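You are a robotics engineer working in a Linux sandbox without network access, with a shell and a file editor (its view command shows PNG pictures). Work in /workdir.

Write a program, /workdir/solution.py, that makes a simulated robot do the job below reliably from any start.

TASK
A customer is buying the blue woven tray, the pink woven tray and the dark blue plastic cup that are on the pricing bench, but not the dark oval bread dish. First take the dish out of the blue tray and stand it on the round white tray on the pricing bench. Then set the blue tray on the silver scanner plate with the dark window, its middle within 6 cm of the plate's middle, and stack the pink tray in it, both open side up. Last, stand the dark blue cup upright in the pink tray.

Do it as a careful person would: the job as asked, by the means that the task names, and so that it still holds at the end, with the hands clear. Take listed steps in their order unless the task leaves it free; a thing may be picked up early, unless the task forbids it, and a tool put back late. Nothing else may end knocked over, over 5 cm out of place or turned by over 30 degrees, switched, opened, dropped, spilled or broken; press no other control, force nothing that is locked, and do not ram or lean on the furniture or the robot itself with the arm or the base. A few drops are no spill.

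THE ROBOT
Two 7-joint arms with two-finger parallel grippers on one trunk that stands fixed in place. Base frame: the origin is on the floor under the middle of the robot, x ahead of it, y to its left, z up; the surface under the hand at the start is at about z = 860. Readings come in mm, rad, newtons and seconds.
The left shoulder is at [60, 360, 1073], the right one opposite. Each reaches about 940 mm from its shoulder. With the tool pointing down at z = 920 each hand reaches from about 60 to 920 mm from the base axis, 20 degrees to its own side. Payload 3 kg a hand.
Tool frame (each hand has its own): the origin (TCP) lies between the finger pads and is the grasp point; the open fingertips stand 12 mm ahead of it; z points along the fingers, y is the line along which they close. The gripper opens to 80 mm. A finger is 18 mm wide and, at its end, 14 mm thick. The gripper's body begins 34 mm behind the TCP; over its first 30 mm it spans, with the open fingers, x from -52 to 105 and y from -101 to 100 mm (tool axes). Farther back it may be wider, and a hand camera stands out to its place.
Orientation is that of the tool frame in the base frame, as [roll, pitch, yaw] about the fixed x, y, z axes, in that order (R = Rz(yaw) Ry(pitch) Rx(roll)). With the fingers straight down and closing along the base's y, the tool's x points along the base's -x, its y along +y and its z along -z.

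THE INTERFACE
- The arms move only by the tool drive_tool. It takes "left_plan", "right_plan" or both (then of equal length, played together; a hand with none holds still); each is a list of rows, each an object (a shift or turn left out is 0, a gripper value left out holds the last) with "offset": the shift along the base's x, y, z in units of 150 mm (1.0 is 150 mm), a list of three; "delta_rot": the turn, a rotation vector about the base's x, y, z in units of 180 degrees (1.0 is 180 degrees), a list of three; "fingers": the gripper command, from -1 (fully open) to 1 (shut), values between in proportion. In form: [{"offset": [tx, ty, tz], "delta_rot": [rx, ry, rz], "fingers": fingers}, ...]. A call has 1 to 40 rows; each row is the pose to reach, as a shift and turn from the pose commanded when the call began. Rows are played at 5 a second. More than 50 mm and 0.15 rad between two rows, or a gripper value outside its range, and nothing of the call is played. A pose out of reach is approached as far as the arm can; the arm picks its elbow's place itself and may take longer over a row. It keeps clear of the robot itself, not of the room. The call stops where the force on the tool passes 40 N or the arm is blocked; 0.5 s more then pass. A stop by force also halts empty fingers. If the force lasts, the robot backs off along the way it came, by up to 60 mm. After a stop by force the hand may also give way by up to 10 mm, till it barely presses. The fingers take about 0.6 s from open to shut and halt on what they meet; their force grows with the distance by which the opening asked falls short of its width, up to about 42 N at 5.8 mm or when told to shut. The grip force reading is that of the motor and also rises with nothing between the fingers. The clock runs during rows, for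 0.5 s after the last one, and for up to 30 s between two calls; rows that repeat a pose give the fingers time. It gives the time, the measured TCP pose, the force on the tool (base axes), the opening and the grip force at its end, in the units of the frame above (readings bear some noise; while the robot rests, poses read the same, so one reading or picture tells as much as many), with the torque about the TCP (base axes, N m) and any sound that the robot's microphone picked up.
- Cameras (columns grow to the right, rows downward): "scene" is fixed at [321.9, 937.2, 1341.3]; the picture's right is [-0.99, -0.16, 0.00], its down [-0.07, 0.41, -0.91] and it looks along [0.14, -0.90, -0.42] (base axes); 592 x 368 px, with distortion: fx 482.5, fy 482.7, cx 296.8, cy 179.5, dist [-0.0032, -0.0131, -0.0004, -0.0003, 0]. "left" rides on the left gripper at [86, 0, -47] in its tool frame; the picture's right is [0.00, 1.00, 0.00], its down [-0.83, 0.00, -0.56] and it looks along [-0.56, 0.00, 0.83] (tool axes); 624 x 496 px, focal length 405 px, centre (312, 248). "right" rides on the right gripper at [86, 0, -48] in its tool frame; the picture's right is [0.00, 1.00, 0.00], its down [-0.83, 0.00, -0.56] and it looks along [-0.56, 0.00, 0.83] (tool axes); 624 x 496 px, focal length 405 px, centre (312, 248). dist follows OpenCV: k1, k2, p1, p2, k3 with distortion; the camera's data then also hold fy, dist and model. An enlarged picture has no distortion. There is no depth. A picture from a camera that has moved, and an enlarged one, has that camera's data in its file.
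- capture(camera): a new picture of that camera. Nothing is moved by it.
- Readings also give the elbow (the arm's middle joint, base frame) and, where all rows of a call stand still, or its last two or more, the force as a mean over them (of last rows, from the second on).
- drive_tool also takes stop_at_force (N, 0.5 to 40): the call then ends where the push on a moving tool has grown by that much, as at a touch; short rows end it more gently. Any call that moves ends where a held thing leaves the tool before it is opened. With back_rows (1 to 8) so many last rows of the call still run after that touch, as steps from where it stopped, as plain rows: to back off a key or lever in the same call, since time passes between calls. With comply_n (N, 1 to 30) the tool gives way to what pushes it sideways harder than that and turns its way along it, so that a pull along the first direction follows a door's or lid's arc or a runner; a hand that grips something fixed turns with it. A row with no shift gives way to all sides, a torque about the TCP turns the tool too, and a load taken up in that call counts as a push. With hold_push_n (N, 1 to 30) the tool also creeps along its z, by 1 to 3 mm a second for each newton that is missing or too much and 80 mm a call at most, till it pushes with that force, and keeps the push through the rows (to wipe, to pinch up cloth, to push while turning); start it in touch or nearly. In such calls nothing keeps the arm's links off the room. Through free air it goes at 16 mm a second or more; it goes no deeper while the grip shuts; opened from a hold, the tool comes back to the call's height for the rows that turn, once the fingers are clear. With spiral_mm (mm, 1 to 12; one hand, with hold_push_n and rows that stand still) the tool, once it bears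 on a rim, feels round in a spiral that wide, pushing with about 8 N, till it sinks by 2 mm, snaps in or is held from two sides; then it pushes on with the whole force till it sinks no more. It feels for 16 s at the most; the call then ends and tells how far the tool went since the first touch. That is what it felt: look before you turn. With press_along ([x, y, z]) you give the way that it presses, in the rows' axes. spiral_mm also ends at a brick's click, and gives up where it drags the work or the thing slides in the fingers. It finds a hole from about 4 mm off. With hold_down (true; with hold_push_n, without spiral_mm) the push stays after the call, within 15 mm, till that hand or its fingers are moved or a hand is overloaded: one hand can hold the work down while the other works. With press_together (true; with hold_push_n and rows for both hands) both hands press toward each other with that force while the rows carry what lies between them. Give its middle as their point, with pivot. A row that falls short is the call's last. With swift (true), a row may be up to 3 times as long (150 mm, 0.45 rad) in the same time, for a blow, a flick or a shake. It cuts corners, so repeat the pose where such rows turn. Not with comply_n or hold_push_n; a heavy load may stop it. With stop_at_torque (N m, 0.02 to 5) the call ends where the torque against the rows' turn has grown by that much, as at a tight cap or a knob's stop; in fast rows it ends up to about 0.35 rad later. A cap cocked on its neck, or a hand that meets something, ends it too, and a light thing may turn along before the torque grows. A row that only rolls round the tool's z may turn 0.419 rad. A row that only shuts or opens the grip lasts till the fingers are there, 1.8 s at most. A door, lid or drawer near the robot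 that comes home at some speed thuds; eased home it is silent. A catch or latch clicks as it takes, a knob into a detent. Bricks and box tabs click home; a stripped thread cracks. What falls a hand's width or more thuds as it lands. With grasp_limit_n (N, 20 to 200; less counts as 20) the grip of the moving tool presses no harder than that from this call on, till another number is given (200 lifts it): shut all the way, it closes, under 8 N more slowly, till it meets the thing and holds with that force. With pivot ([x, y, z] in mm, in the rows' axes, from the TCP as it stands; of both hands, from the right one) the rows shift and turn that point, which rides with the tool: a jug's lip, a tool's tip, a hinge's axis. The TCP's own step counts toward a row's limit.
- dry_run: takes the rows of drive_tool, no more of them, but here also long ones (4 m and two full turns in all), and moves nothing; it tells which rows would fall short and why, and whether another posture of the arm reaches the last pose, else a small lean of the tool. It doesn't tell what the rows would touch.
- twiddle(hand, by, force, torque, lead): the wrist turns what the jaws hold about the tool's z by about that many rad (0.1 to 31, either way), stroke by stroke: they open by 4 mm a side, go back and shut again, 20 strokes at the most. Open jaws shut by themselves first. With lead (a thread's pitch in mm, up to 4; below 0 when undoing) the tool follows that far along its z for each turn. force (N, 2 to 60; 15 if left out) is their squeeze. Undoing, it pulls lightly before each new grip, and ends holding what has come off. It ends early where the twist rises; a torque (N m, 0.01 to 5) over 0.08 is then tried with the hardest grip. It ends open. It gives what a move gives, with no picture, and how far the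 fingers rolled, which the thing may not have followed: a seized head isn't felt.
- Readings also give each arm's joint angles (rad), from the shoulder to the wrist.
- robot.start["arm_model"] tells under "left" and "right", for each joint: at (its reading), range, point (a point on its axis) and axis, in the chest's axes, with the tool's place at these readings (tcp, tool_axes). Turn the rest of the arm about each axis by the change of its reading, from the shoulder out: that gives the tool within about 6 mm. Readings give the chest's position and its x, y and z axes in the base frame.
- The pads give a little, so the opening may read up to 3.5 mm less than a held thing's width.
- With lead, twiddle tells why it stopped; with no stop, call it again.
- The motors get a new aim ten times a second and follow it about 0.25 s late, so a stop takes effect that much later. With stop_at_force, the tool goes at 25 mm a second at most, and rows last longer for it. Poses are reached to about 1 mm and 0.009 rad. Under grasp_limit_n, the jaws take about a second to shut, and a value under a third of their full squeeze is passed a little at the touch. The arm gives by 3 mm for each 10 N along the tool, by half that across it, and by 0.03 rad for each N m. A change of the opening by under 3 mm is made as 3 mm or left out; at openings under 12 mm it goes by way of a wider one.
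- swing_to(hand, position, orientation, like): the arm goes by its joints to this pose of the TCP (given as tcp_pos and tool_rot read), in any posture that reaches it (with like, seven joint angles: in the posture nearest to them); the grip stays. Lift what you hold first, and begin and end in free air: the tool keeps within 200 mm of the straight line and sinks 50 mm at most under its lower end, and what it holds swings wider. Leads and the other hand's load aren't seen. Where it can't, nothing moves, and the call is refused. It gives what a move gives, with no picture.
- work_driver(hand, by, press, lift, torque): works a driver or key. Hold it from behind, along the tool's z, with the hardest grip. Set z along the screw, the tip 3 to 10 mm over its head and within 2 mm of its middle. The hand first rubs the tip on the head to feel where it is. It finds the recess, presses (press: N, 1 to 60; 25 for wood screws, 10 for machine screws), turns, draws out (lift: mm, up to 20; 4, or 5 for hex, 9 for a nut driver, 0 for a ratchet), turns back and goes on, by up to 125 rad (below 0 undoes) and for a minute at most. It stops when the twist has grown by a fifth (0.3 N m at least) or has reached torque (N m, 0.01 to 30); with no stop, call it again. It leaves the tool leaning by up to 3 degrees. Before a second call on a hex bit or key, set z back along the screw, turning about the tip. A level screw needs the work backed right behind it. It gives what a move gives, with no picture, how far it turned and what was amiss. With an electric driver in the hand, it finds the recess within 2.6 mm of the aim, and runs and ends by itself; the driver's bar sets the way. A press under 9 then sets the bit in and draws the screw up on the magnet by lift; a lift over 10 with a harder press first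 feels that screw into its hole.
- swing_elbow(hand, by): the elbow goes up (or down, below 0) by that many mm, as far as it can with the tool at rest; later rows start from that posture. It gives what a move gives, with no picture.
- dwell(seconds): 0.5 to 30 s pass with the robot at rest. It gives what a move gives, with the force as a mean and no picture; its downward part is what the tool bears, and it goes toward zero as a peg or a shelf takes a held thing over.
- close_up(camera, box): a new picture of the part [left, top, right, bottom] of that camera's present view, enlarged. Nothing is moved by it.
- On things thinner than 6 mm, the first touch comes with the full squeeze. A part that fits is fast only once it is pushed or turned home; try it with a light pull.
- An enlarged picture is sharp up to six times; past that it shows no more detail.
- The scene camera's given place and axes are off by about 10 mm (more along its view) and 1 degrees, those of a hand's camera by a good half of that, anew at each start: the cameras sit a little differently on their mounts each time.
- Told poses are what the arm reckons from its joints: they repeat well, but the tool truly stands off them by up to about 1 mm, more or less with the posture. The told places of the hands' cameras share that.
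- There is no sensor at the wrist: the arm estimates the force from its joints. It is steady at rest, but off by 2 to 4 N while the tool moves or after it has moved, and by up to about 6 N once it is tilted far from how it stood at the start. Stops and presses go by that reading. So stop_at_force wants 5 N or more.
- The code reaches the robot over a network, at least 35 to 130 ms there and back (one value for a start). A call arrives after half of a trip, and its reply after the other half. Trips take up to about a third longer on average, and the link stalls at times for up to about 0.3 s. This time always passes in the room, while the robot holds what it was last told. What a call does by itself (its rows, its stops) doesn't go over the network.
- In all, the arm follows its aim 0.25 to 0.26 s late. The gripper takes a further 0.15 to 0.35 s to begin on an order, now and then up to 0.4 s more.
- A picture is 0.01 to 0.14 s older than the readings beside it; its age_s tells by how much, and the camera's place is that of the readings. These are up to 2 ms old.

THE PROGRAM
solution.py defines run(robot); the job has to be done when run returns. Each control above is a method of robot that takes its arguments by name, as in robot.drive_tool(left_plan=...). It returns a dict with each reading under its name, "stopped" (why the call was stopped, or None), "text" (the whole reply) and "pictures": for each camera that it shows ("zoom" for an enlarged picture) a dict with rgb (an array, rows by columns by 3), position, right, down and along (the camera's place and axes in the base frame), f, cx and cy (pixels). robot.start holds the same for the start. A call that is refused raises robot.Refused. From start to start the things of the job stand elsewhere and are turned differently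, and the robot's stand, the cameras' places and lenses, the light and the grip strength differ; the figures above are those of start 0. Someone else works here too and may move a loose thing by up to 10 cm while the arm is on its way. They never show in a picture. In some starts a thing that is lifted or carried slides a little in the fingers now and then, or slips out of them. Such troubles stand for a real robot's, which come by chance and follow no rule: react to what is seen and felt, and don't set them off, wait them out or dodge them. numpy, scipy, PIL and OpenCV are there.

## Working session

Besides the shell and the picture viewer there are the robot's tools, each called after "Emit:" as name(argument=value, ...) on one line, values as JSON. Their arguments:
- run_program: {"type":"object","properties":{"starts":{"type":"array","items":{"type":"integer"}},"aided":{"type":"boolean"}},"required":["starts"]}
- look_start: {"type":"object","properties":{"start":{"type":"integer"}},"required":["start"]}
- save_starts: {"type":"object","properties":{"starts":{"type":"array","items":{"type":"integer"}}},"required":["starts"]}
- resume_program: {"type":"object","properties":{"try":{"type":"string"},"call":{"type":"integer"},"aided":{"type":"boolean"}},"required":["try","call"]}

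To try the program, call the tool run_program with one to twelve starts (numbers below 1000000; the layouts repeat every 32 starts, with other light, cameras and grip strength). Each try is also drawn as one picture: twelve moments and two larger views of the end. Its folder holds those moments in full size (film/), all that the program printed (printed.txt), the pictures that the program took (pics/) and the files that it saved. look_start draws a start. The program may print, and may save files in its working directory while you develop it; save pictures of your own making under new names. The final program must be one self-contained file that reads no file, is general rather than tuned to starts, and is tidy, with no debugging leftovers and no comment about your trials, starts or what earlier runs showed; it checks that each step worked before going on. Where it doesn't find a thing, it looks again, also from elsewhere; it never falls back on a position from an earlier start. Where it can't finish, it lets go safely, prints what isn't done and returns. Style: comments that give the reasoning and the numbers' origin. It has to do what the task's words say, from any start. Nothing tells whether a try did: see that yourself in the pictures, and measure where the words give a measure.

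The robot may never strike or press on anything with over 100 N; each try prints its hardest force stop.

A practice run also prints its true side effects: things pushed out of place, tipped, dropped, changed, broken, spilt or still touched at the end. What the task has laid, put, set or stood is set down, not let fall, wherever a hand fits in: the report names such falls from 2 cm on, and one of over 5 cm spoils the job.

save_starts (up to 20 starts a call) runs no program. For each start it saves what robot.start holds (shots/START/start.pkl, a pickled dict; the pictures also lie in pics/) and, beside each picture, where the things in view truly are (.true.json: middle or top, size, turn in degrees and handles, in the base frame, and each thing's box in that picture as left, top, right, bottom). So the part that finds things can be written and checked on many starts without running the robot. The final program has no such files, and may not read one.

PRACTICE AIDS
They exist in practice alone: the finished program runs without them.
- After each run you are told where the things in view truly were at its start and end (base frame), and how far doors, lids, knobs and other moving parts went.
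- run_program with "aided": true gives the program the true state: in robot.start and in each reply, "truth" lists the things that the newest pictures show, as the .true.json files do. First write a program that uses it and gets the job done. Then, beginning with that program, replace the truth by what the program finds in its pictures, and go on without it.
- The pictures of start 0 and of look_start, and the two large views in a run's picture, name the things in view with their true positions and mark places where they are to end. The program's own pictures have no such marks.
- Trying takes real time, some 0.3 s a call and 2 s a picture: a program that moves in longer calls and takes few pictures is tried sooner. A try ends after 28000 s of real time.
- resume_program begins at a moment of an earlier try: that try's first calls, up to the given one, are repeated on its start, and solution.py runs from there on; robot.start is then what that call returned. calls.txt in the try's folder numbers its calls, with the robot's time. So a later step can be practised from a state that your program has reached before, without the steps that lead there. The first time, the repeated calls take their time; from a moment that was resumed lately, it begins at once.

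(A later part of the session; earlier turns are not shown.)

```bash
cd /workdir; grep -av "^    true $" runs/010_start0/out.txt | cut -c1-190 | sed -n '1,200p' | grep -av "op 44\.[0-9] 0\.\|op 43\.[0-9] 0\.\|op 80"; echo; grep -a -A5 "final goal" runs/010_start13/out.txt | cut -c1-120 | sed -n '8,13p'
```

```text
plate (710.0 -49.8 862.0 y-0.1 t0.0) {'left': (array([ 2. , -3.7,  1.2]), array([ 0.8, -1. , -3.2])), 'right': (array([-0. ,  0.2, -0.3]), array([-0.9, -0.1, -1.5]))}
 see#21 round 352,-42,860 y-0 t0 [1.00 1.00] | blue 549,-360,860 y-0 t0 [0.91 0.99] | pink 614,313,860 y172 t0 [1.00 1.00] | dish 550,-361,860 y0 t0 [1.00 1.00] | cup 305,179,860 y0 t0 [1.00
    true dish 550,-360,864 y0 t0 | round 352,-43,860 y-2 t0 | tray 550,-360,860 y0 t0 | tray 613,312,860 y-8 t0 | cup 305,178,860 y-91 t0
 see#21 round 352,-42,860 y-0 t0 [1.00 1.00] | blue 549,-360,860 y-0 t0 [0.91 0.99] | pink 614,313,860 y172 t0 [1.00 1.00] | dish 550,-360,864 y-0 t0 [1.00 1.00] | cup 305,179,860 y0 t0 [1.0
PLAN dish right c2.1 pick (549.6 -420.1 923.0 y180.0 t164.0) goal (351.0 -41.8 863.0 y89.9 t0.0) put (411.0 -41.9 920.0 y-90.1 t150.0) (False,)
 see#26 round 352,-43,860 y-0 t0 [1.00 1.00] | blue 550,-359,860 y0 t0 [0.46 0.96] | pink 614,313,860 y172 t0 [0.38 1.00] | dish 551,-361,864 y0 t0 [0.68 0.97] | cup 305,179,860 y0 t0 [1.00 
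  #28 t37.1 r n3 [550.7, -419.8, 926.3] F [1.7, 2.0, 6.7] op 5.4 41.7 
  #29 t38.9 r n6 [551.2, -420.7, 953.1] F [1.0, 0.1, -0.9] op 3.0 42.0 
 grip dish d [ 0.2 -0.4  0.6] [0.9 0.1 0.1] centre [ 551.3 -360.3  928.8] y0.2 t0.8
 see#31 round 352,-43,860 y-0 t0 [1.00 1.00] | blue 550,-360,860 y0 t0 [0.39 1.00] | pink 614,313,860 y172 t0 [0.38 1.00] | cup 305,178,860 y0 t0 [1.00 1.00]
    true dish 551,-361,894 y0 t0 | dish 551,-361,895 y0 t0
  #32 t46.4 r n33 [410.8, -42.5, 968.1] F [1.9, -0.9, 0.0] op 3.0 42.1 
 grip dish d [-0.5  0.1  0.2] [-0.4 -0.   0.1] centre [351.2 -42.9 942.5] y90.0 t0.6
 see#34 round 352,-43,860 y-0 t0 [0.64 1.00] | pink 614,313,860 y172 t0 [0.38 1.00] | cup 305,179,860 y0 t0 [1.00 1.00]
    true dish 351,-43,907 y90 t1
  #35 t47.8 r n3 [411.6, -41.8, 968.2] F [1.2, -1.9, 0.9] op 3.0 42.1 
 final goal (351.4 -42.6 863.0 y89.9 t0.0) put (411.3 -42.3 919.2 y-90.2 t150.5)
  #36 t50.6 r n6 [411.6, -42.1, 922.1] F [1.2, -2.6, 7.2] op 3.0 41.6 
 see#42 round 351,-42,860 y-0 t0 [0.73 1.00] | blue 549,-360,860 y-0 t0 [0.91 0.99] | pink 614,312,860 y172 t0 [1.00 1.00] | dish 351,-41,863 y90 t0 [1.00 0.72] | cup 305,178,860 y0 t0 [1.00
    true dish 352,-42,863 y90 t0
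PLAN blue right c2.9 pick (549.6 -231.6 908.5 y179.9 t154.0) goal (680.0 -79.8 862.0 y74.9 t0.0) put (556.3 -46.6 908.5 y-105.1 t159.0) (False,)
 see#47 round 351,-42,860 y-0 t0 [0.75 1.00] | pink 613,313,860 y172 t0 [0.39 1.00] | dish 351,-43,863 y90 t0 [1.00 0.93]
  #49 t74.5 r n3 [549.0, -231.3, 908.5] F [0.7, -0.9, 1.1] op 1.8 42.4 
  #50 t75.9 r n4 [549.4, -231.0, 938.7] F [-0.1, -1.0, -1.6] op 1.8 41.4 
 grip blue d [ 0.8 -0.7 -0.2] [ 0.4 -0.2 -0.2] centre [ 549.1 -358.4  919.5] y-0.5 t0.3
 see#52 round 352,-42,860 y-0 t0 [0.75 1.00] | pink 613,313,860 y172 t0 [0.39 1.00] | dish 351,-43,863 y90 t0 [1.00 0.92]
    true tray 550,-358,885 y0 t1 | tray 550,-358,884 y0 t1
  #53 t85.6 r n36 [556.5, -46.8, 949.5] F [-0.2, 0.5, -0.4] op 1.8 41.5 
 grip blue d [ 0.4 -0.4  1.3] [0.9 0.2 0.2] centre [678.9 -78.2 930.5] y75.1 t0.6
 see#55 round 352,-42,860 y-0 t0 [0.47 1.00] | pink 613,313,860 y172 t0 [0.39 1.00] | dish 351,-43,863 y90 t0 [0.50 0.90]
    true tray 680,-78,899 y75 t0
  #56 t88.5 r n3 [557.1, -47.5, 937.9] F [0.1, 0.8, -0.4] op 1.8 42.2 
 final goal (680.0 -79.8 862.0 y74.9 t0.0) put (557.4 -48.1 908.0 y-105.0 t164.0)
  #57 t90.5 r n6 [556.2, -47.2, 910.5] F [-0.2, 0.0, 2.5] op 3.9 42.0 
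 see#63 round 351,-42,860 y-0 t0 [0.72 1.00] | blue 679,-78,862 y75 t0 [0.77 1.00] | pink 614,312,860 y172 t0 [1.00 1.00] | dish 351,-41,863 y90 t0 [1.00 0.69] | cup 305,178,860 y0 t0 [1.00 
    true tray 680,-78,862 y75 t0
PLAN pink left c1.4 pick (632.3 439.2 908.5 y-8.1 t159.0) goal (679.4 -77.7 868.0 y-105.0 t0.0) put (555.8 -44.6 943.5 y75.0 t160.0) (False,)
 see#68 round 351,-42,860 y-0 t0 [0.81 0.94] | blue 679,-78,862 y75 t0 [1.00 1.00] | pink 613,313,860 y172 t0 [0.46 0.98] | dish 351,-44,865 y90 t1 [0.91 0.80] | cup 304,179,860 y0 t0 [0.75 
    true cup 1010,460,860 y-23 t0 | cup 1015,575,860 y-139 t0 | cup 1014,690,860 y-19 t0
  #70 t113.0 l n3 [630.9, 439.5, 909.3] F [1.1, 2.7, 2.8] op 2.7 41.9 
  #71 t114.3 l n4 [630.5, 439.7, 937.8] F [-1.4, 1.9, -0.7] op 1.8 42.2 
 grip pink d [0.2 0.4 1.5] [-1.  -0.2 -0.1] centre [612.1 314.5 918.4] y171.7 t1.2
 see#73 round 351,-42,860 y-0 t0 [0.82 0.93] | blue 679,-78,862 y75 t0 [1.00 1.00] | dish 350,-41,863 y90 t0 [0.91 0.69]
    true tray 612,314,883 y-8 t1 | tray 613,314,883 y-8 t1
  #74 t123.8 l n40 [556.8, -44.8, 990.1] F [0.9, 2.2, -2.4] op 1.8 41.9 
 grip pink d [-0.8  0.2  0.4] [-0.6 -0.3 -0.1] centre [679.1 -77.1 972.3] y-105.0 t0.5
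 see#76 round 351,-43,860 y-0 t0 [0.68 0.97] | dish 350,-44,863 y91 t0 [0.70 0.74]
    true tray 680,-78,940 y75 t0
  #77 t125.4 l n3 [556.9, -45.4, 989.8] F [0.8, 1.7, -2.5] op 1.8 41.9 
 final goal (679.2 -77.7 868.0 y-104.9 t0.0) put (556.7 -45.7 942.1 y75.0 t160.0)
  #78 t128.1 l n7 [557.2, -45.8, 942.6] F [-0.6, 0.7, -0.5] op 1.8 42.4 
 see#84 round 351,-42,860 y-0 t0 [0.73 1.00] | pink 679,-77,868 y-105 t0 [0.77 0.99] | dish 351,-41,863 y90 t0 [1.00 0.71] | cup 305,178,860 y0 t0 [1.00 0.98]
    true tray 681,-78,862 y75 t0 | tray 681,-78,866 y75 t0
PLAN cup left c1.3 pick (299.0 212.1 945.0 y-170.0 t174.5) goal (679.4 -77.3 872.0 y-14.8 t0.0) put (682.3 -43.1 955.0 y175.2 t174.5) (False,)
  #86 t139.7 l n9 [298.3, 219.5, 1120.3] F [-0.5, 1.4, 0.7] op 79.8 0.0 
 see#89 round 351,-43,860 y-0 t0 [0.82 0.88] | pink 680,-78,868 y-105 t0 [1.00 1.00] | dish 350,-41,863 y90 t0 [0.84 0.68] | cup 328,133,860 y-0 t0 [1.00 0.75]
    true cup 328,133,860 y-91 t0
PRINT Setback: the dark blue cup is no longer where it was.
 see#94 round 351,-42,860 y-0 t0 [0.72 1.00] | pink 680,-77,868 y-105 t0 [0.77 1.00] | dish 351,-41,863 y90 t0 [0.88 0.77] | cup 328,133,860 y-0 t0 [1.00 0.85]
PLAN cup left c1.3 pick (322.4 166.7 945.0 y10.0 t174.5) goal (679.5 -77.1 872.0 y-14.8 t0.0) put (682.4 -42.9 955.0 y-4.8 t174.5) (False,)
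  #96 t153.8 l n24 [321.4, 173.2, 1119.8] F [-1.0, 0.8, 0.7] op 79.8 0.0 
 see#99 round 351,-43,860 y-0 t0 [0.82 0.95] | pink 680,-78,868 y-105 t0 [1.00 1.00] | dish 350,-44,863 y90 t0 [0.84 0.78] | cup 328,133,860 y-0 t0 [1.00 0.80]
  #101 t161.8 l n3 [322.0, 166.6, 945.4] F [-1.6, 0.9, 2.4] op 3.3 41.9 
  #102 t163.1 l n4 [321.9, 166.1, 975.6] F [-0.8, 0.9, 1.6] op 3.3 42.2 
 grip cup d [ 0.6  0.6 -0.8] [-1.6  0.1 -0. ] centre [326.8 133.7 938.6] y-0.1 t1.6
 see#104 round 350,-42,860 y0 t0 [0.82 0.90] | pink 680,-78,868 y-105 t0 [1.00 1.00] | dish 350,-41,863 y90 t0 [0.87 0.69]
    true cup 327,133,890 y-91 t0
  #105 t169.6 l n26 [683.0, -44.2, 1034.9] F [-1.3, 1.7, -0.7] op 3.3 41.8 
 grip cup d [-0.3  0.5  0.2] [ 0.5 -0.4 -0. ] centre [680.5 -77.7 999.2] y-14.6 t0.8
 see#107 round 350,-42,860 y-0 t0 [0.81 0.90] | pink 680,-78,868 y-105 t0 [0.82 0.97] | dish 350,-40,863 y90 t0 [1.00 0.70]
    true cup 680,-78,949 y-106 t1
  #108 t171.6 l n3 [683.1, -44.9, 1034.3] F [-1.6, 1.3, -0.2] op 3.3 41.9 
 final goal (679.8 -78.1 872.0 y-15.0 t0.0) put (682.9 -45.0 955.7 y-4.9 t174.5)
  #109 t175.5 l n9 [683.2, -45.1, 956.2] F [-1.6, -0.1, 0.1] op 3.3 41.7 
 see#115 round 351,-42,860 y-0 t0 [0.73 1.00] | pink 679,-77,868 y-105 t0 [0.77 0.99] | dish 351,-41,863 y90 t0 [1.00 0.76] | cup 680,-78,872 y-15 t0 [0.82 1.00]
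    true cup 680,-78,871 y-106 t0
PRINT All done.
cpu 20.575494155

 final goal (689.9 -84.4 862.0 y-83.0 t0.0) put (564.3 -98.6 906.2 y97.2 t180.0)
  #54 t90.6 r n12 [564.8, -97.4, 909.0] F [-0.2, -1.6, 5.9] op 9.3 39.7 
  #55 t92.6 r n3 [564.5, -97.8, 909.0] F [-0.5, -1.0, 1.5] op 43.5 0.1 
  #56 t94.0 r n4 [532.6, -102.6, 968.5] F [-0.5, 0.0, 1.1] op 43.5 0.0 
  #57 t95.5 r n5 [532.8, -102.3, 1120.8] F [-0.6, 0.0, 1.1] op 43.5 0.0 
 see#60 round 422,-99,860 y-0 t0 [0.72 0.99] | blue 689,-82,862 y-83 t0 [0.76 1.00] | pink 482,441,860 y24 t0 [0.89 1.00
```

View /workdir/runs/010_start13/film.png

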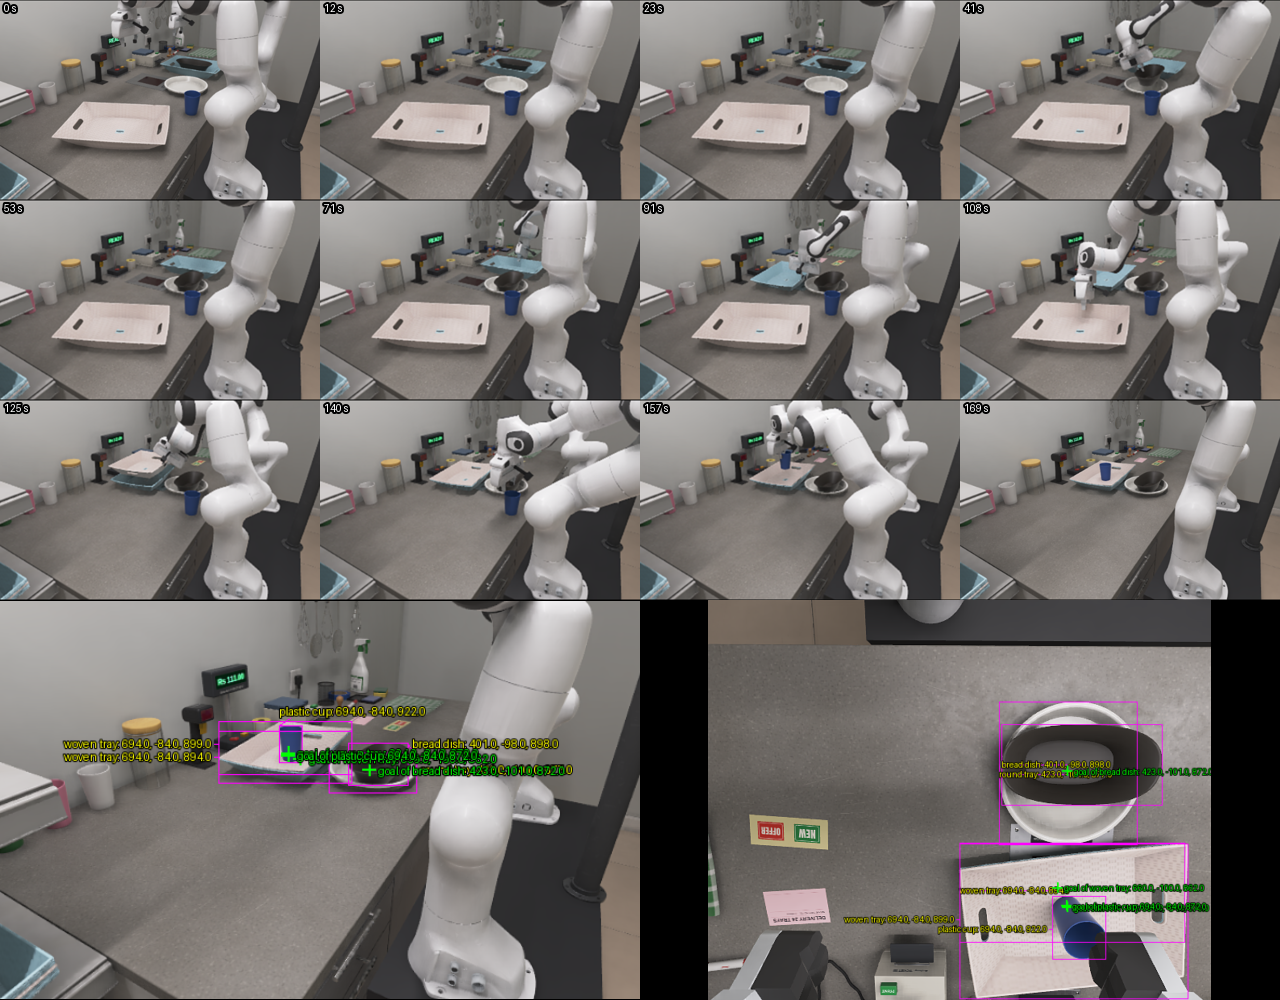

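```bash
cd /workdir/dev; wc -l p*.py; cat p1_geom.py p2_vision.py
```

```text
  167 p1_geom.py
  234 p2_vision.py
  184 p3_arms.py
  260 p4_plan.py
  296 p5_job.py
 1141 total
"""Dish onto the round tray, blue tray onto the scanner plate, pink tray into it, cup into that.

The hand cameras are calibrated on the plate's window and then find every thing by fitting its
known outline to the pictures. The job is a loop: survey the bench, take the first step that is
not done, plan a clear grip and path for it, carry it out. A thing that was moved or has slipped
is simply found again by the next survey. All things are open vessels, so all are held alike, by
pinching the wall under the rim.

Lengths are in mm, angles in degrees, poses are 4 x 4 matrices in the base frame.
"""
import itertools
from dataclasses import dataclass, replace

import cv2
import numpy as np
from scipy.ndimage import maximum_filter1d
from scipy.optimize import least_squares
from scipy.spatial import cKDTree
from scipy.spatial.transform import Rotation

BENCH = 860.0       # given with the robot's description
PLATE_TOP = 862.0   # the scanner plate is a 2 mm sheet on the bench
UP = np.array([0.0, 0.0, 1.0])


# ---------------------------------------------------------------- poses

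def make_pose(position=(0, 0, 0), rotation=np.eye(3)):
    pose = np.eye(4)
    pose[:3, :3], pose[:3, 3] = rotation, position
    return pose


def turn(axis, degrees):
    return Rotation.from_euler(axis, degrees, degrees=True).as_matrix()


def level_pose(x, y, z, yaw):
    return make_pose((x, y, z), turn("z", yaw))


def shifted(pose, offset):
    return make_pose(pose[:3, 3] + offset, pose[:3, :3])


def nudged(pose, step, about):
    """The pose shifted by step[:3] and turned by the rotation vector step[3:] (rad) round a point."""
    rotation = Rotation.from_rotvec(step[3:]).as_matrix()
    return make_pose(about + rotation @ (pose[:3, 3] - about) + step[:3], rotation @ pose[:3, :3])


def place(pose, points):
    return np.asarray(points) @ pose[:3, :3].T + pose[:3, 3]


def unit(vector):
    return vector / np.linalg.norm(vector, axis=-1, keepdims=True)


def heading(vector):
    return np.degrees(np.arctan2(vector[1], vector[0]))


def direction(degrees):
    return turn("z", degrees)[:, 0]


def wrap(degrees, period=360.0):
    return (degrees + period / 2) % period - period / 2


def yaw_of(pose):
    return heading(pose[:3, 0])


def tilt_of(pose):
    return np.degrees(np.arccos(np.clip(pose[2, 2], -1, 1)))


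def apart(a, b):
    """Distance between two poses, seen from above."""
    return np.linalg.norm(a[:2, 3] - b[:2, 3])


def rotation_between(a, b):
    return Rotation.from_matrix(b[:3, :3] @ a[:3, :3].T).as_rotvec()


def blend(a, b, share):
    step = np.r_[b[:3, 3] - a[:3, 3], rotation_between(a, b)]
    return nudged(a, share * step, a[:3, 3])


# ---------------------------------------------------------------- the things

def oval(half_x, half_y, z, power=2.0, count=120):
    angle = np.linspace(0, 2 * np.pi, count, endpoint=False)
    ray = np.c_[np.cos(angle), np.sin(angle)]
    ray /= (np.abs(ray) ** power).sum(1, keepdims=True) ** (1 / power)
    return np.c_[ray * (half_x, half_y), np.full(count, z)]


def oblong(corner, middle, z, counts=(48, 72)):
    """A rectangle whose sides bulge from the half sizes at a corner to those at mid-side."""
    across, along = ((np.arange(n) + 0.5) * 2 / n - 1 for n in counts)
    end = np.c_[middle[0] + (corner[0] - middle[0]) * across ** 2, corner[1] * across]
    side = np.c_[-corner[0] * along, middle[1] + (corner[1] - middle[1]) * along ** 2]
    ring = np.vstack([end, side, -end, -side])
    return np.c_[ring, np.full(len(ring), z)]


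def dipped(rim, depth, half_width):
    """A rim that sinks towards the middle of both its ends."""
    return rim - np.outer(depth * np.maximum(1 - (rim[:, 1] / half_width) ** 2, 0), UP)


def thin_out(points, spacing):
    return points[np.unique(np.round(points / spacing), axis=0, return_index=True)[1]]


@dataclass
class Shape:
    """An open vessel in its own frame: origin in the middle of its foot, x along its length."""
    label: str
    rim: np.ndarray         # outer edge of the rim, anticlockwise
    foot: np.ndarray        # edge of the floor, point for point under the rim
    colour: tuple           # RGB weights under which it is brighter than what surrounds it
    contrast: float         # its usual step in that colour, as a share of the local brightness
    period: float           # turn after which it looks the same; 0 if it is round
    floor: float = 0.0      # height of the floor's upper face
    wall: float = 0.0       # outward lean of the wall where it is pinched
    pinch: tuple = (0, 0)   # distance out and height of the pinch, with the pads just under the rim's lip

    def __post_init__(self):
        walls = [self.foot + share * (self.rim - self.foot) for share in np.linspace(1, 0, 22)]
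        floor = [self.foot * share for share in np.linspace(1, 0, 30)]
        self.skin = thin_out(np.vstack(walls + floor), 6.0)
        self.corners = np.vstack([self.rim[::3], self.foot[::3]])
        tangent = np.roll(self.rim, -1, 0) - np.roll(self.rim, 1, 0)
        self.outward = unit(np.cross(tangent, self.rim - self.foot + 1e-6 * UP))   # the wall's normals
        self.height = self.rim[:, 2].max()
        self.radius = np.linalg.norm(self.rim[:, :2], axis=1).max()

    def middle(self, pose):
        """Middle of the opening."""
        return place(pose, self.height * UP)


def woven_tray(label, colour, contrast):
    return Shape(label, dipped(oblong((200.3, 135.3), (204.7, 137.7), 61.0), 6.5, 135),
                 oblong((140.0, 96.0), (140.0, 108.0), 0.0), colour, contrast, 180,
                 floor=4.0, wall=26.0, pinch=(128.0, 48.5))


# Sizes and colour steps are measured on rectified pictures of the things themselves.
SHAPES = {
    "round": Shape("round white tray", oval(127.5, 127.5, 30.0), oval(100, 100, 0),
                   (1 / 3, 1 / 3, 1 / 3), 0.40, 0, floor=3.0),
    "blue": woven_tray("blue tray", (-1, 0.5, 0.5), 0.30),
    "pink": woven_tray("pink tray", (1, 0, 0), 0.40),
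    "dish": Shape("bread dish", dipped(oval(132, 65.4, 66.4, 2.6), 3.7, 20), oval(83, 43, 0, 2.6),
                  (-1 / 3, -1 / 3, -1 / 3), 0.70, 180, wall=30.0, pinch=(60.0, 59.0)),
    "cup": Shape("dark blue cup", oval(37.2, 37.2, 99.5, count=48), oval(27.5, 27.5, 0, count=48),
                 (-1, 0, 1), 0.70, 0, wall=5.5, pinch=(34.3, 85.0)),
}
WINDOW = Shape("scanner window", oblong((75, 55), (75, 55), 0.0, (24, 32)),
               oblong((75, 55), (75, 55), 0.0, (24, 32)), (0, -0.5, -0.5), 0.80, 180)


# ---------------------------------------------------------------- pictures

class View:
    """One picture with its camera's pose. `mount` is the correction found by calibration."""

    def __init__(self, picture, mount=np.zeros(6)):
        self.rgb = cv2.GaussianBlur(picture["rgb"].astype(np.float32), (0, 0), 0.7)
        self.f = picture["f"]
        self.centre = np.array([picture["cx"], picture["cy"]]) - 0.5
        axes = np.c_[picture["right"], picture["down"], picture["along"]]
        self.told = make_pose(picture["position"], Rotation.from_matrix(axes).as_matrix())
        self.covered = np.zeros(self.rgb.shape[:2], np.uint8)
        self.correct(mount)

    def correct(self, mount):
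        self.pose = self.told @ make_pose(mount[:3], Rotation.from_rotvec(mount[3:]).as_matrix())

    def local(self, points):
        return (points - self.pose[:3, 3]) @ self.pose[:3, :3]

    def project(self, points):
        """Pixels of base-frame points; what lies behind the camera lands far outside."""
        local = self.local(points)
        pixels = local[..., :2] / np.maximum(local[..., 2:], 1.0) * self.f + self.centre
        return np.where(local[..., 2:] > 20, pixels, -1e4)

    def cover(self, mask, points):
        """Mark the silhouette of a convex body."""
        points = points[self.local(points)[:, 2] > 20]
        if len(points) > 2:
            pixels = np.clip(self.project(points), -1e4, 1e4).astype(np.int32)
            cv2.fillConvexPoly(mask, cv2.convexHull(pixels), 1)

    def mask(self, bodies):
        """Where the robot or one of these bodies is in the way, widened for the edges' blur."""
        mask = self.covered.copy()
        for points in bodies:
            self.cover(mask, points)
        mask[[0, -1]] = mask[:, [0, -1]] = 1
        return cv2.dilate(mask, np.ones((7, 7), np.uint8))

    def sample(self, pixels):
        pixels = pixels.astype(np.float32)
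        return cv2.remap(self.rgb, pixels[..., 0], pixels[..., 1], cv2.INTER_LINEAR,
                         borderMode=cv2.BORDER_REPLICATE)


def is_open(mask, pixels):
    column = np.clip(np.rint(pixels[..., 0]), 0, mask.shape[1] - 1).astype(int)
    row = np.clip(np.rint(pixels[..., 1]), 0, mask.shape[0] - 1).astype(int)
    return mask[row, column] == 0


def colour_step(shape, inside, outside):
    """How much more like the thing one colour is than another; 1 for its usual edge.

    Dividing by the brightness makes this the same under any exposure and in shadow."""
    brightness = (inside + outside).mean(-1) / 2 + 10
    return (inside - outside) @ np.float32(shape.colour) / brightness / shape.contrast


def outline(view, shape, pose):
    """Base-frame points along a thing's outline in a view, in order, and which of them show.

    A flared vessel hides its walls under its rim; where an outer wall shows by more than the
    rim's lip covers (6 degrees), the rim makes no edge. The tall cup shows flanks and foot too."""
    rim = place(pose, shape.rim)
    if shape.height < shape.radius:
        slant = (unit(view.pose[:3, 3] - rim) * (shape.outward @ pose[:3, :3].T)).sum(1)
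        return rim, (slant < 0.1) | (shape.height == 0)
    points = np.vstack([rim, place(pose, shape.foot)])
    hull = points[cv2.convexHull(view.project(points).astype(np.float32), returnPoints=False)[:, 0]]
    hull = np.vstack([hull, hull[:1]])
    along = np.r_[0, np.cumsum(np.linalg.norm(np.diff(hull, axis=0), axis=1))]
    stops = np.linspace(0, along[-1], 80, endpoint=False)
    return np.stack([np.interp(stops, along, column) for column in hull.T], 1), np.ones(80, bool)


def outline_pixels(view, mask, shape, pose):
    """The outline's points that are in plain view: (points, pixels, outward normals, their share)."""
    points, shown = outline(view, shape, pose)
    tangent = unit(np.roll(points, -1, 0) - np.roll(points, 1, 0) + 1e-9)
    pixels = view.project(points)
    normal = unit((view.project(points + 0.5 * tangent) - pixels)[:, ::-1] * (1, -1) + 1e-9)
    inward = view.project(points + 0.005 * (points.mean(0) - points)) - pixels
    normal *= -np.sign((normal * inward).sum(1, keepdims=True))
    shown &= is_open(mask, pixels)
    return points[shown], pixels[shown], normal[shown], shown.mean()


def match_edges(view, shape, pixels, normal, reach, zoom=1.0):
    """Offset (px) from each pixel along its normal to the thing's edge, and whether one is there.

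    Edges are rounded, so from close by (`zoom` pixels a mm) they are sought in coarser steps."""
    offsets = np.arange(-reach - 3.5, reach + 3.6, 0.5)
    zoom = np.broadcast_to(zoom, len(pixels))
    step = (normal * zoom[:, None])[:, None]
    line = pixels[:, None] + offsets[:, None] * step
    profile = sum(view.sample(line + aside * step[..., ::-1] * (1, -1)) for aside in (-1.5, 0, 1.5)) / 3
    # The edge is placed by the plain difference, which blur does not bias towards the dark side.
    slope = (profile[:, 3:-9] - profile[:, 9:-3]) @ np.float32(shape.colour)
    offsets = offsets[6:-6]
    best = (slope * (1 - 0.4 * (offsets / reach) ** 2))[:, 1:-1].argmax(1) + 1
    rows = np.arange(len(pixels))
    before, peak, after = (slope[rows, best + k] for k in (-1, 0, 1))
    fine = np.clip((after - before) / np.maximum(2 * peak - before - after, 1e-3) / 2, -1, 1)
    sharp, soft = (colour_step(shape, profile[rows, best + 6 - k], profile[rows, best + 6 + k]) for k in (3, 6))
    return (offsets[best] + 0.5 * fine) * zoom, np.maximum(sharp, soft) > 0.25


@dataclass
class Fit:
    pose: np.ndarray
    shown: float     # share of the outline in plain view, in the view that shows most
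    support: float   # share of the outline in view that lies on an edge of the right colour
    points: int      # how many points that is


# How far (mm, mm, mm, rad, rad, rad) a fit may take a thing from its first guess.
STANDING = np.array([6, 6, 0.01, 1e-4, 1e-4, 0.04])
ANY_POSE = np.array([30, 30, 30, 0.3, 0.3, 0.3])
IN_GRIP = np.array([3, 3, 3, 0.1, 0.1, 0.1])


def fit_outline(sights, shape, pose, freedom, reaches=(9, 6, 4, 3, 3), pivot=None):
    """Move a pose until the outline lies on the edges in all sights, each a (view, mask).

    Edges are sought within a shrinking reach, in pixels, or in mm where a pixel is less."""
    moved = np.zeros(6)
    freedom = freedom * (1, 1, 1, 1, 1, 1 if shape.period else 0.1)
    for reach in reaches:
        about = shape.middle(pose) if pivot is None else pivot
        rows, misses, shown, on_edge = [np.zeros((0, 6))], [np.zeros(0)], 0.0, [np.zeros(0)]
        for view, mask in sights:
            points, pixels, normal, share = outline_pixels(view, mask, shape, pose)
            if len(points) < 5:
                continue
            local = view.local(points)
            scale = view.f / local[:, 2]
            miss, strong = match_edges(view, shape, pixels, normal, reach, np.maximum(scale * 0.7, 1))
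            by_local = np.c_[normal, -(normal * local[:, :2]).sum(1) / local[:, 2]] * scale[:, None]
            by_point = by_local @ view.pose[:3, :3].T
            # An edge is good to about 0.6 px, the modelled shape to about 0.8 mm.
            noise = np.hypot(0.6, 0.8 * scale)
            rows.append((np.c_[by_point, np.cross(points - about, by_point)] / noise[:, None])[strong])
            misses.append((miss / noise)[strong])
            on_edge.append(strong & (np.abs(miss) < 2 * noise))
            shown = max(shown, share)
        rows, misses, on_edge = np.vstack(rows), np.concatenate(misses), np.concatenate(on_edge)
        step = np.zeros(6)
        for _ in range(4):
            # Stray edges are weighted down; neighbours err alike, so ten points count as one.
            weight = 0.1 / (1 + ((misses - rows @ step) / (0.4 * reach)) ** 2) ** 2
            step = np.linalg.solve(rows.T @ (rows * weight[:, None]) + np.diag(freedom ** -2.0),
                                   rows.T @ (weight * misses) - moved / freedom ** 2)
        moved += step
        pose = nudged(pose, step, about)
    return Fit(pose, shown, on_edge.sum() / max(len(on_edge), 1), on_edge.sum())


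def standing_guesses(sights, shape, foot_z, area, count=3):
    """The likeliest poses of a thing that stands upright with its middle in an area (x0, y0, x1, y1).

    The pictures are rectified at the rim's height, and the rim is slid and turned over them."""
    cell, gap, ways = 4.0, 2, 24
    border = int(shape.radius / cell) + 2
    xs, ys = (np.arange(low - border * cell, high + (border + 1) * cell, cell)
              for low, high in (area[::2], area[1::2]))
    plane = np.stack(np.meshgrid(xs, ys, [foot_z + shape.height], indexing="ij"), -1)[:, :, 0]
    votes = np.full((ways,) + plane.shape[:2], np.nan, np.float32)
    for view, mask in sights:
        pixels = view.project(plane)
        flat = cv2.GaussianBlur(view.sample(pixels), (0, 0), 0.6)
        hidden = ~is_open(mask, pixels)
        for way in range(ways):
            dx, dy = gap * direction(way * 360 / ways)[:2]
            inside, outside = (cv2.warpAffine(flat, np.float32([[1, 0, s * dy], [0, 1, s * dx]]),
                                              flat.shape[1::-1], borderMode=cv2.BORDER_REPLICATE)
                               for s in (1, -1))
            vote = np.clip(colour_step(shape, inside, outside) / 0.7, -0.3, 1)
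            votes[way] = np.fmax(votes[way], np.where(hidden, np.nan, vote))
    votes = np.nan_to_num(votes, nan=0.25)  # what no camera sees speaks only a little for a pose

    skip = len(shape.rim) // 48
    rim = shape.rim[skip // 2::skip]
    facing = heading((np.roll(shape.rim, -1, 0) - np.roll(shape.rim, 1, 0))[skip // 2::skip].T) - 90
    # Turn in steps that move the rim's far points by two cells.
    yaws = np.arange(0, shape.period or 1, np.degrees(2 * cell / shape.radius))
    size = (len(xs) - 2 * border, len(ys) - 2 * border)
    best, best_yaw = np.full(size, -1.0), np.zeros(size)
    for yaw in yaws:
        cells = np.rint(rim @ turn("z", yaw).T / cell).astype(int)[:, :2] + border
        way = np.rint((facing + yaw) * ways / 360).astype(int) % ways
        score = sum(votes[w, i:i + size[0], j:j + size[1]] for w, (i, j) in zip(way, cells)) / len(rim)
        best_yaw[score > best] = yaw
        best = np.maximum(best, score)
    guesses = []
    for _ in range(count):
        i, j = np.unravel_index(best.argmax(), size)
        guesses.append(level_pose(xs[i + border], ys[j + border], foot_z, best_yaw[i, j]))
        best[max(i - 6, 0):i + 7, max(j - 6, 0):j + 7] = -1
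    return guesses


def calibrate(views, window):
    """The camera's error on its mount and the window's pose, from views of the fixed window.

    Seen with the hand turned, the mount's error turns along while the window stays put."""
    edges = []
    for view in views:
        sight = (view, view.mask([]))
        pose = fit_outline([sight], WINDOW, window, ANY_POSE, (16, 9, 6, 4, 3)).pose
        points, pixels, normal, _ = outline_pixels(*sight, WINDOW, pose)
        miss, strong = match_edges(view, WINDOW, pixels, normal, 3)
        good = strong & (np.abs(miss) < 1.5)
        edges.append((place(np.linalg.inv(pose), points[good]),
                      (pixels + miss[:, None] * normal)[good], normal[good]))

    def window_at(unknown):
        return level_pose(*(window[:2, 3] + unknown[6:8]), PLATE_TOP, yaw_of(window) + unknown[8])

    def misses(unknown):
        # Expected sizes: mount 4 mm and 0.007 rad an axis, edge bias 0.3 px, each arm pose 0.5 mm.
        parts = [unknown[:3] / 4, unknown[3:6] / 0.007, unknown[9:10] / 0.3, unknown[10:] / 0.5]
        for view, slack, (points, pixels, normal) in zip(views, unknown[10:].reshape(-1, 3), edges):
            view.correct(unknown[:6])
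            seen = view.project(place(window_at(unknown), points) + slack)
            parts.append((((seen - pixels) * normal).sum(1) + unknown[9]) / 0.5)
        return np.concatenate(parts)

    found = least_squares(misses, np.zeros(10 + 3 * len(views)), x_scale="jac", loss="soft_l1", f_scale=3)
    return found.x[:6], window_at(found.x)
```

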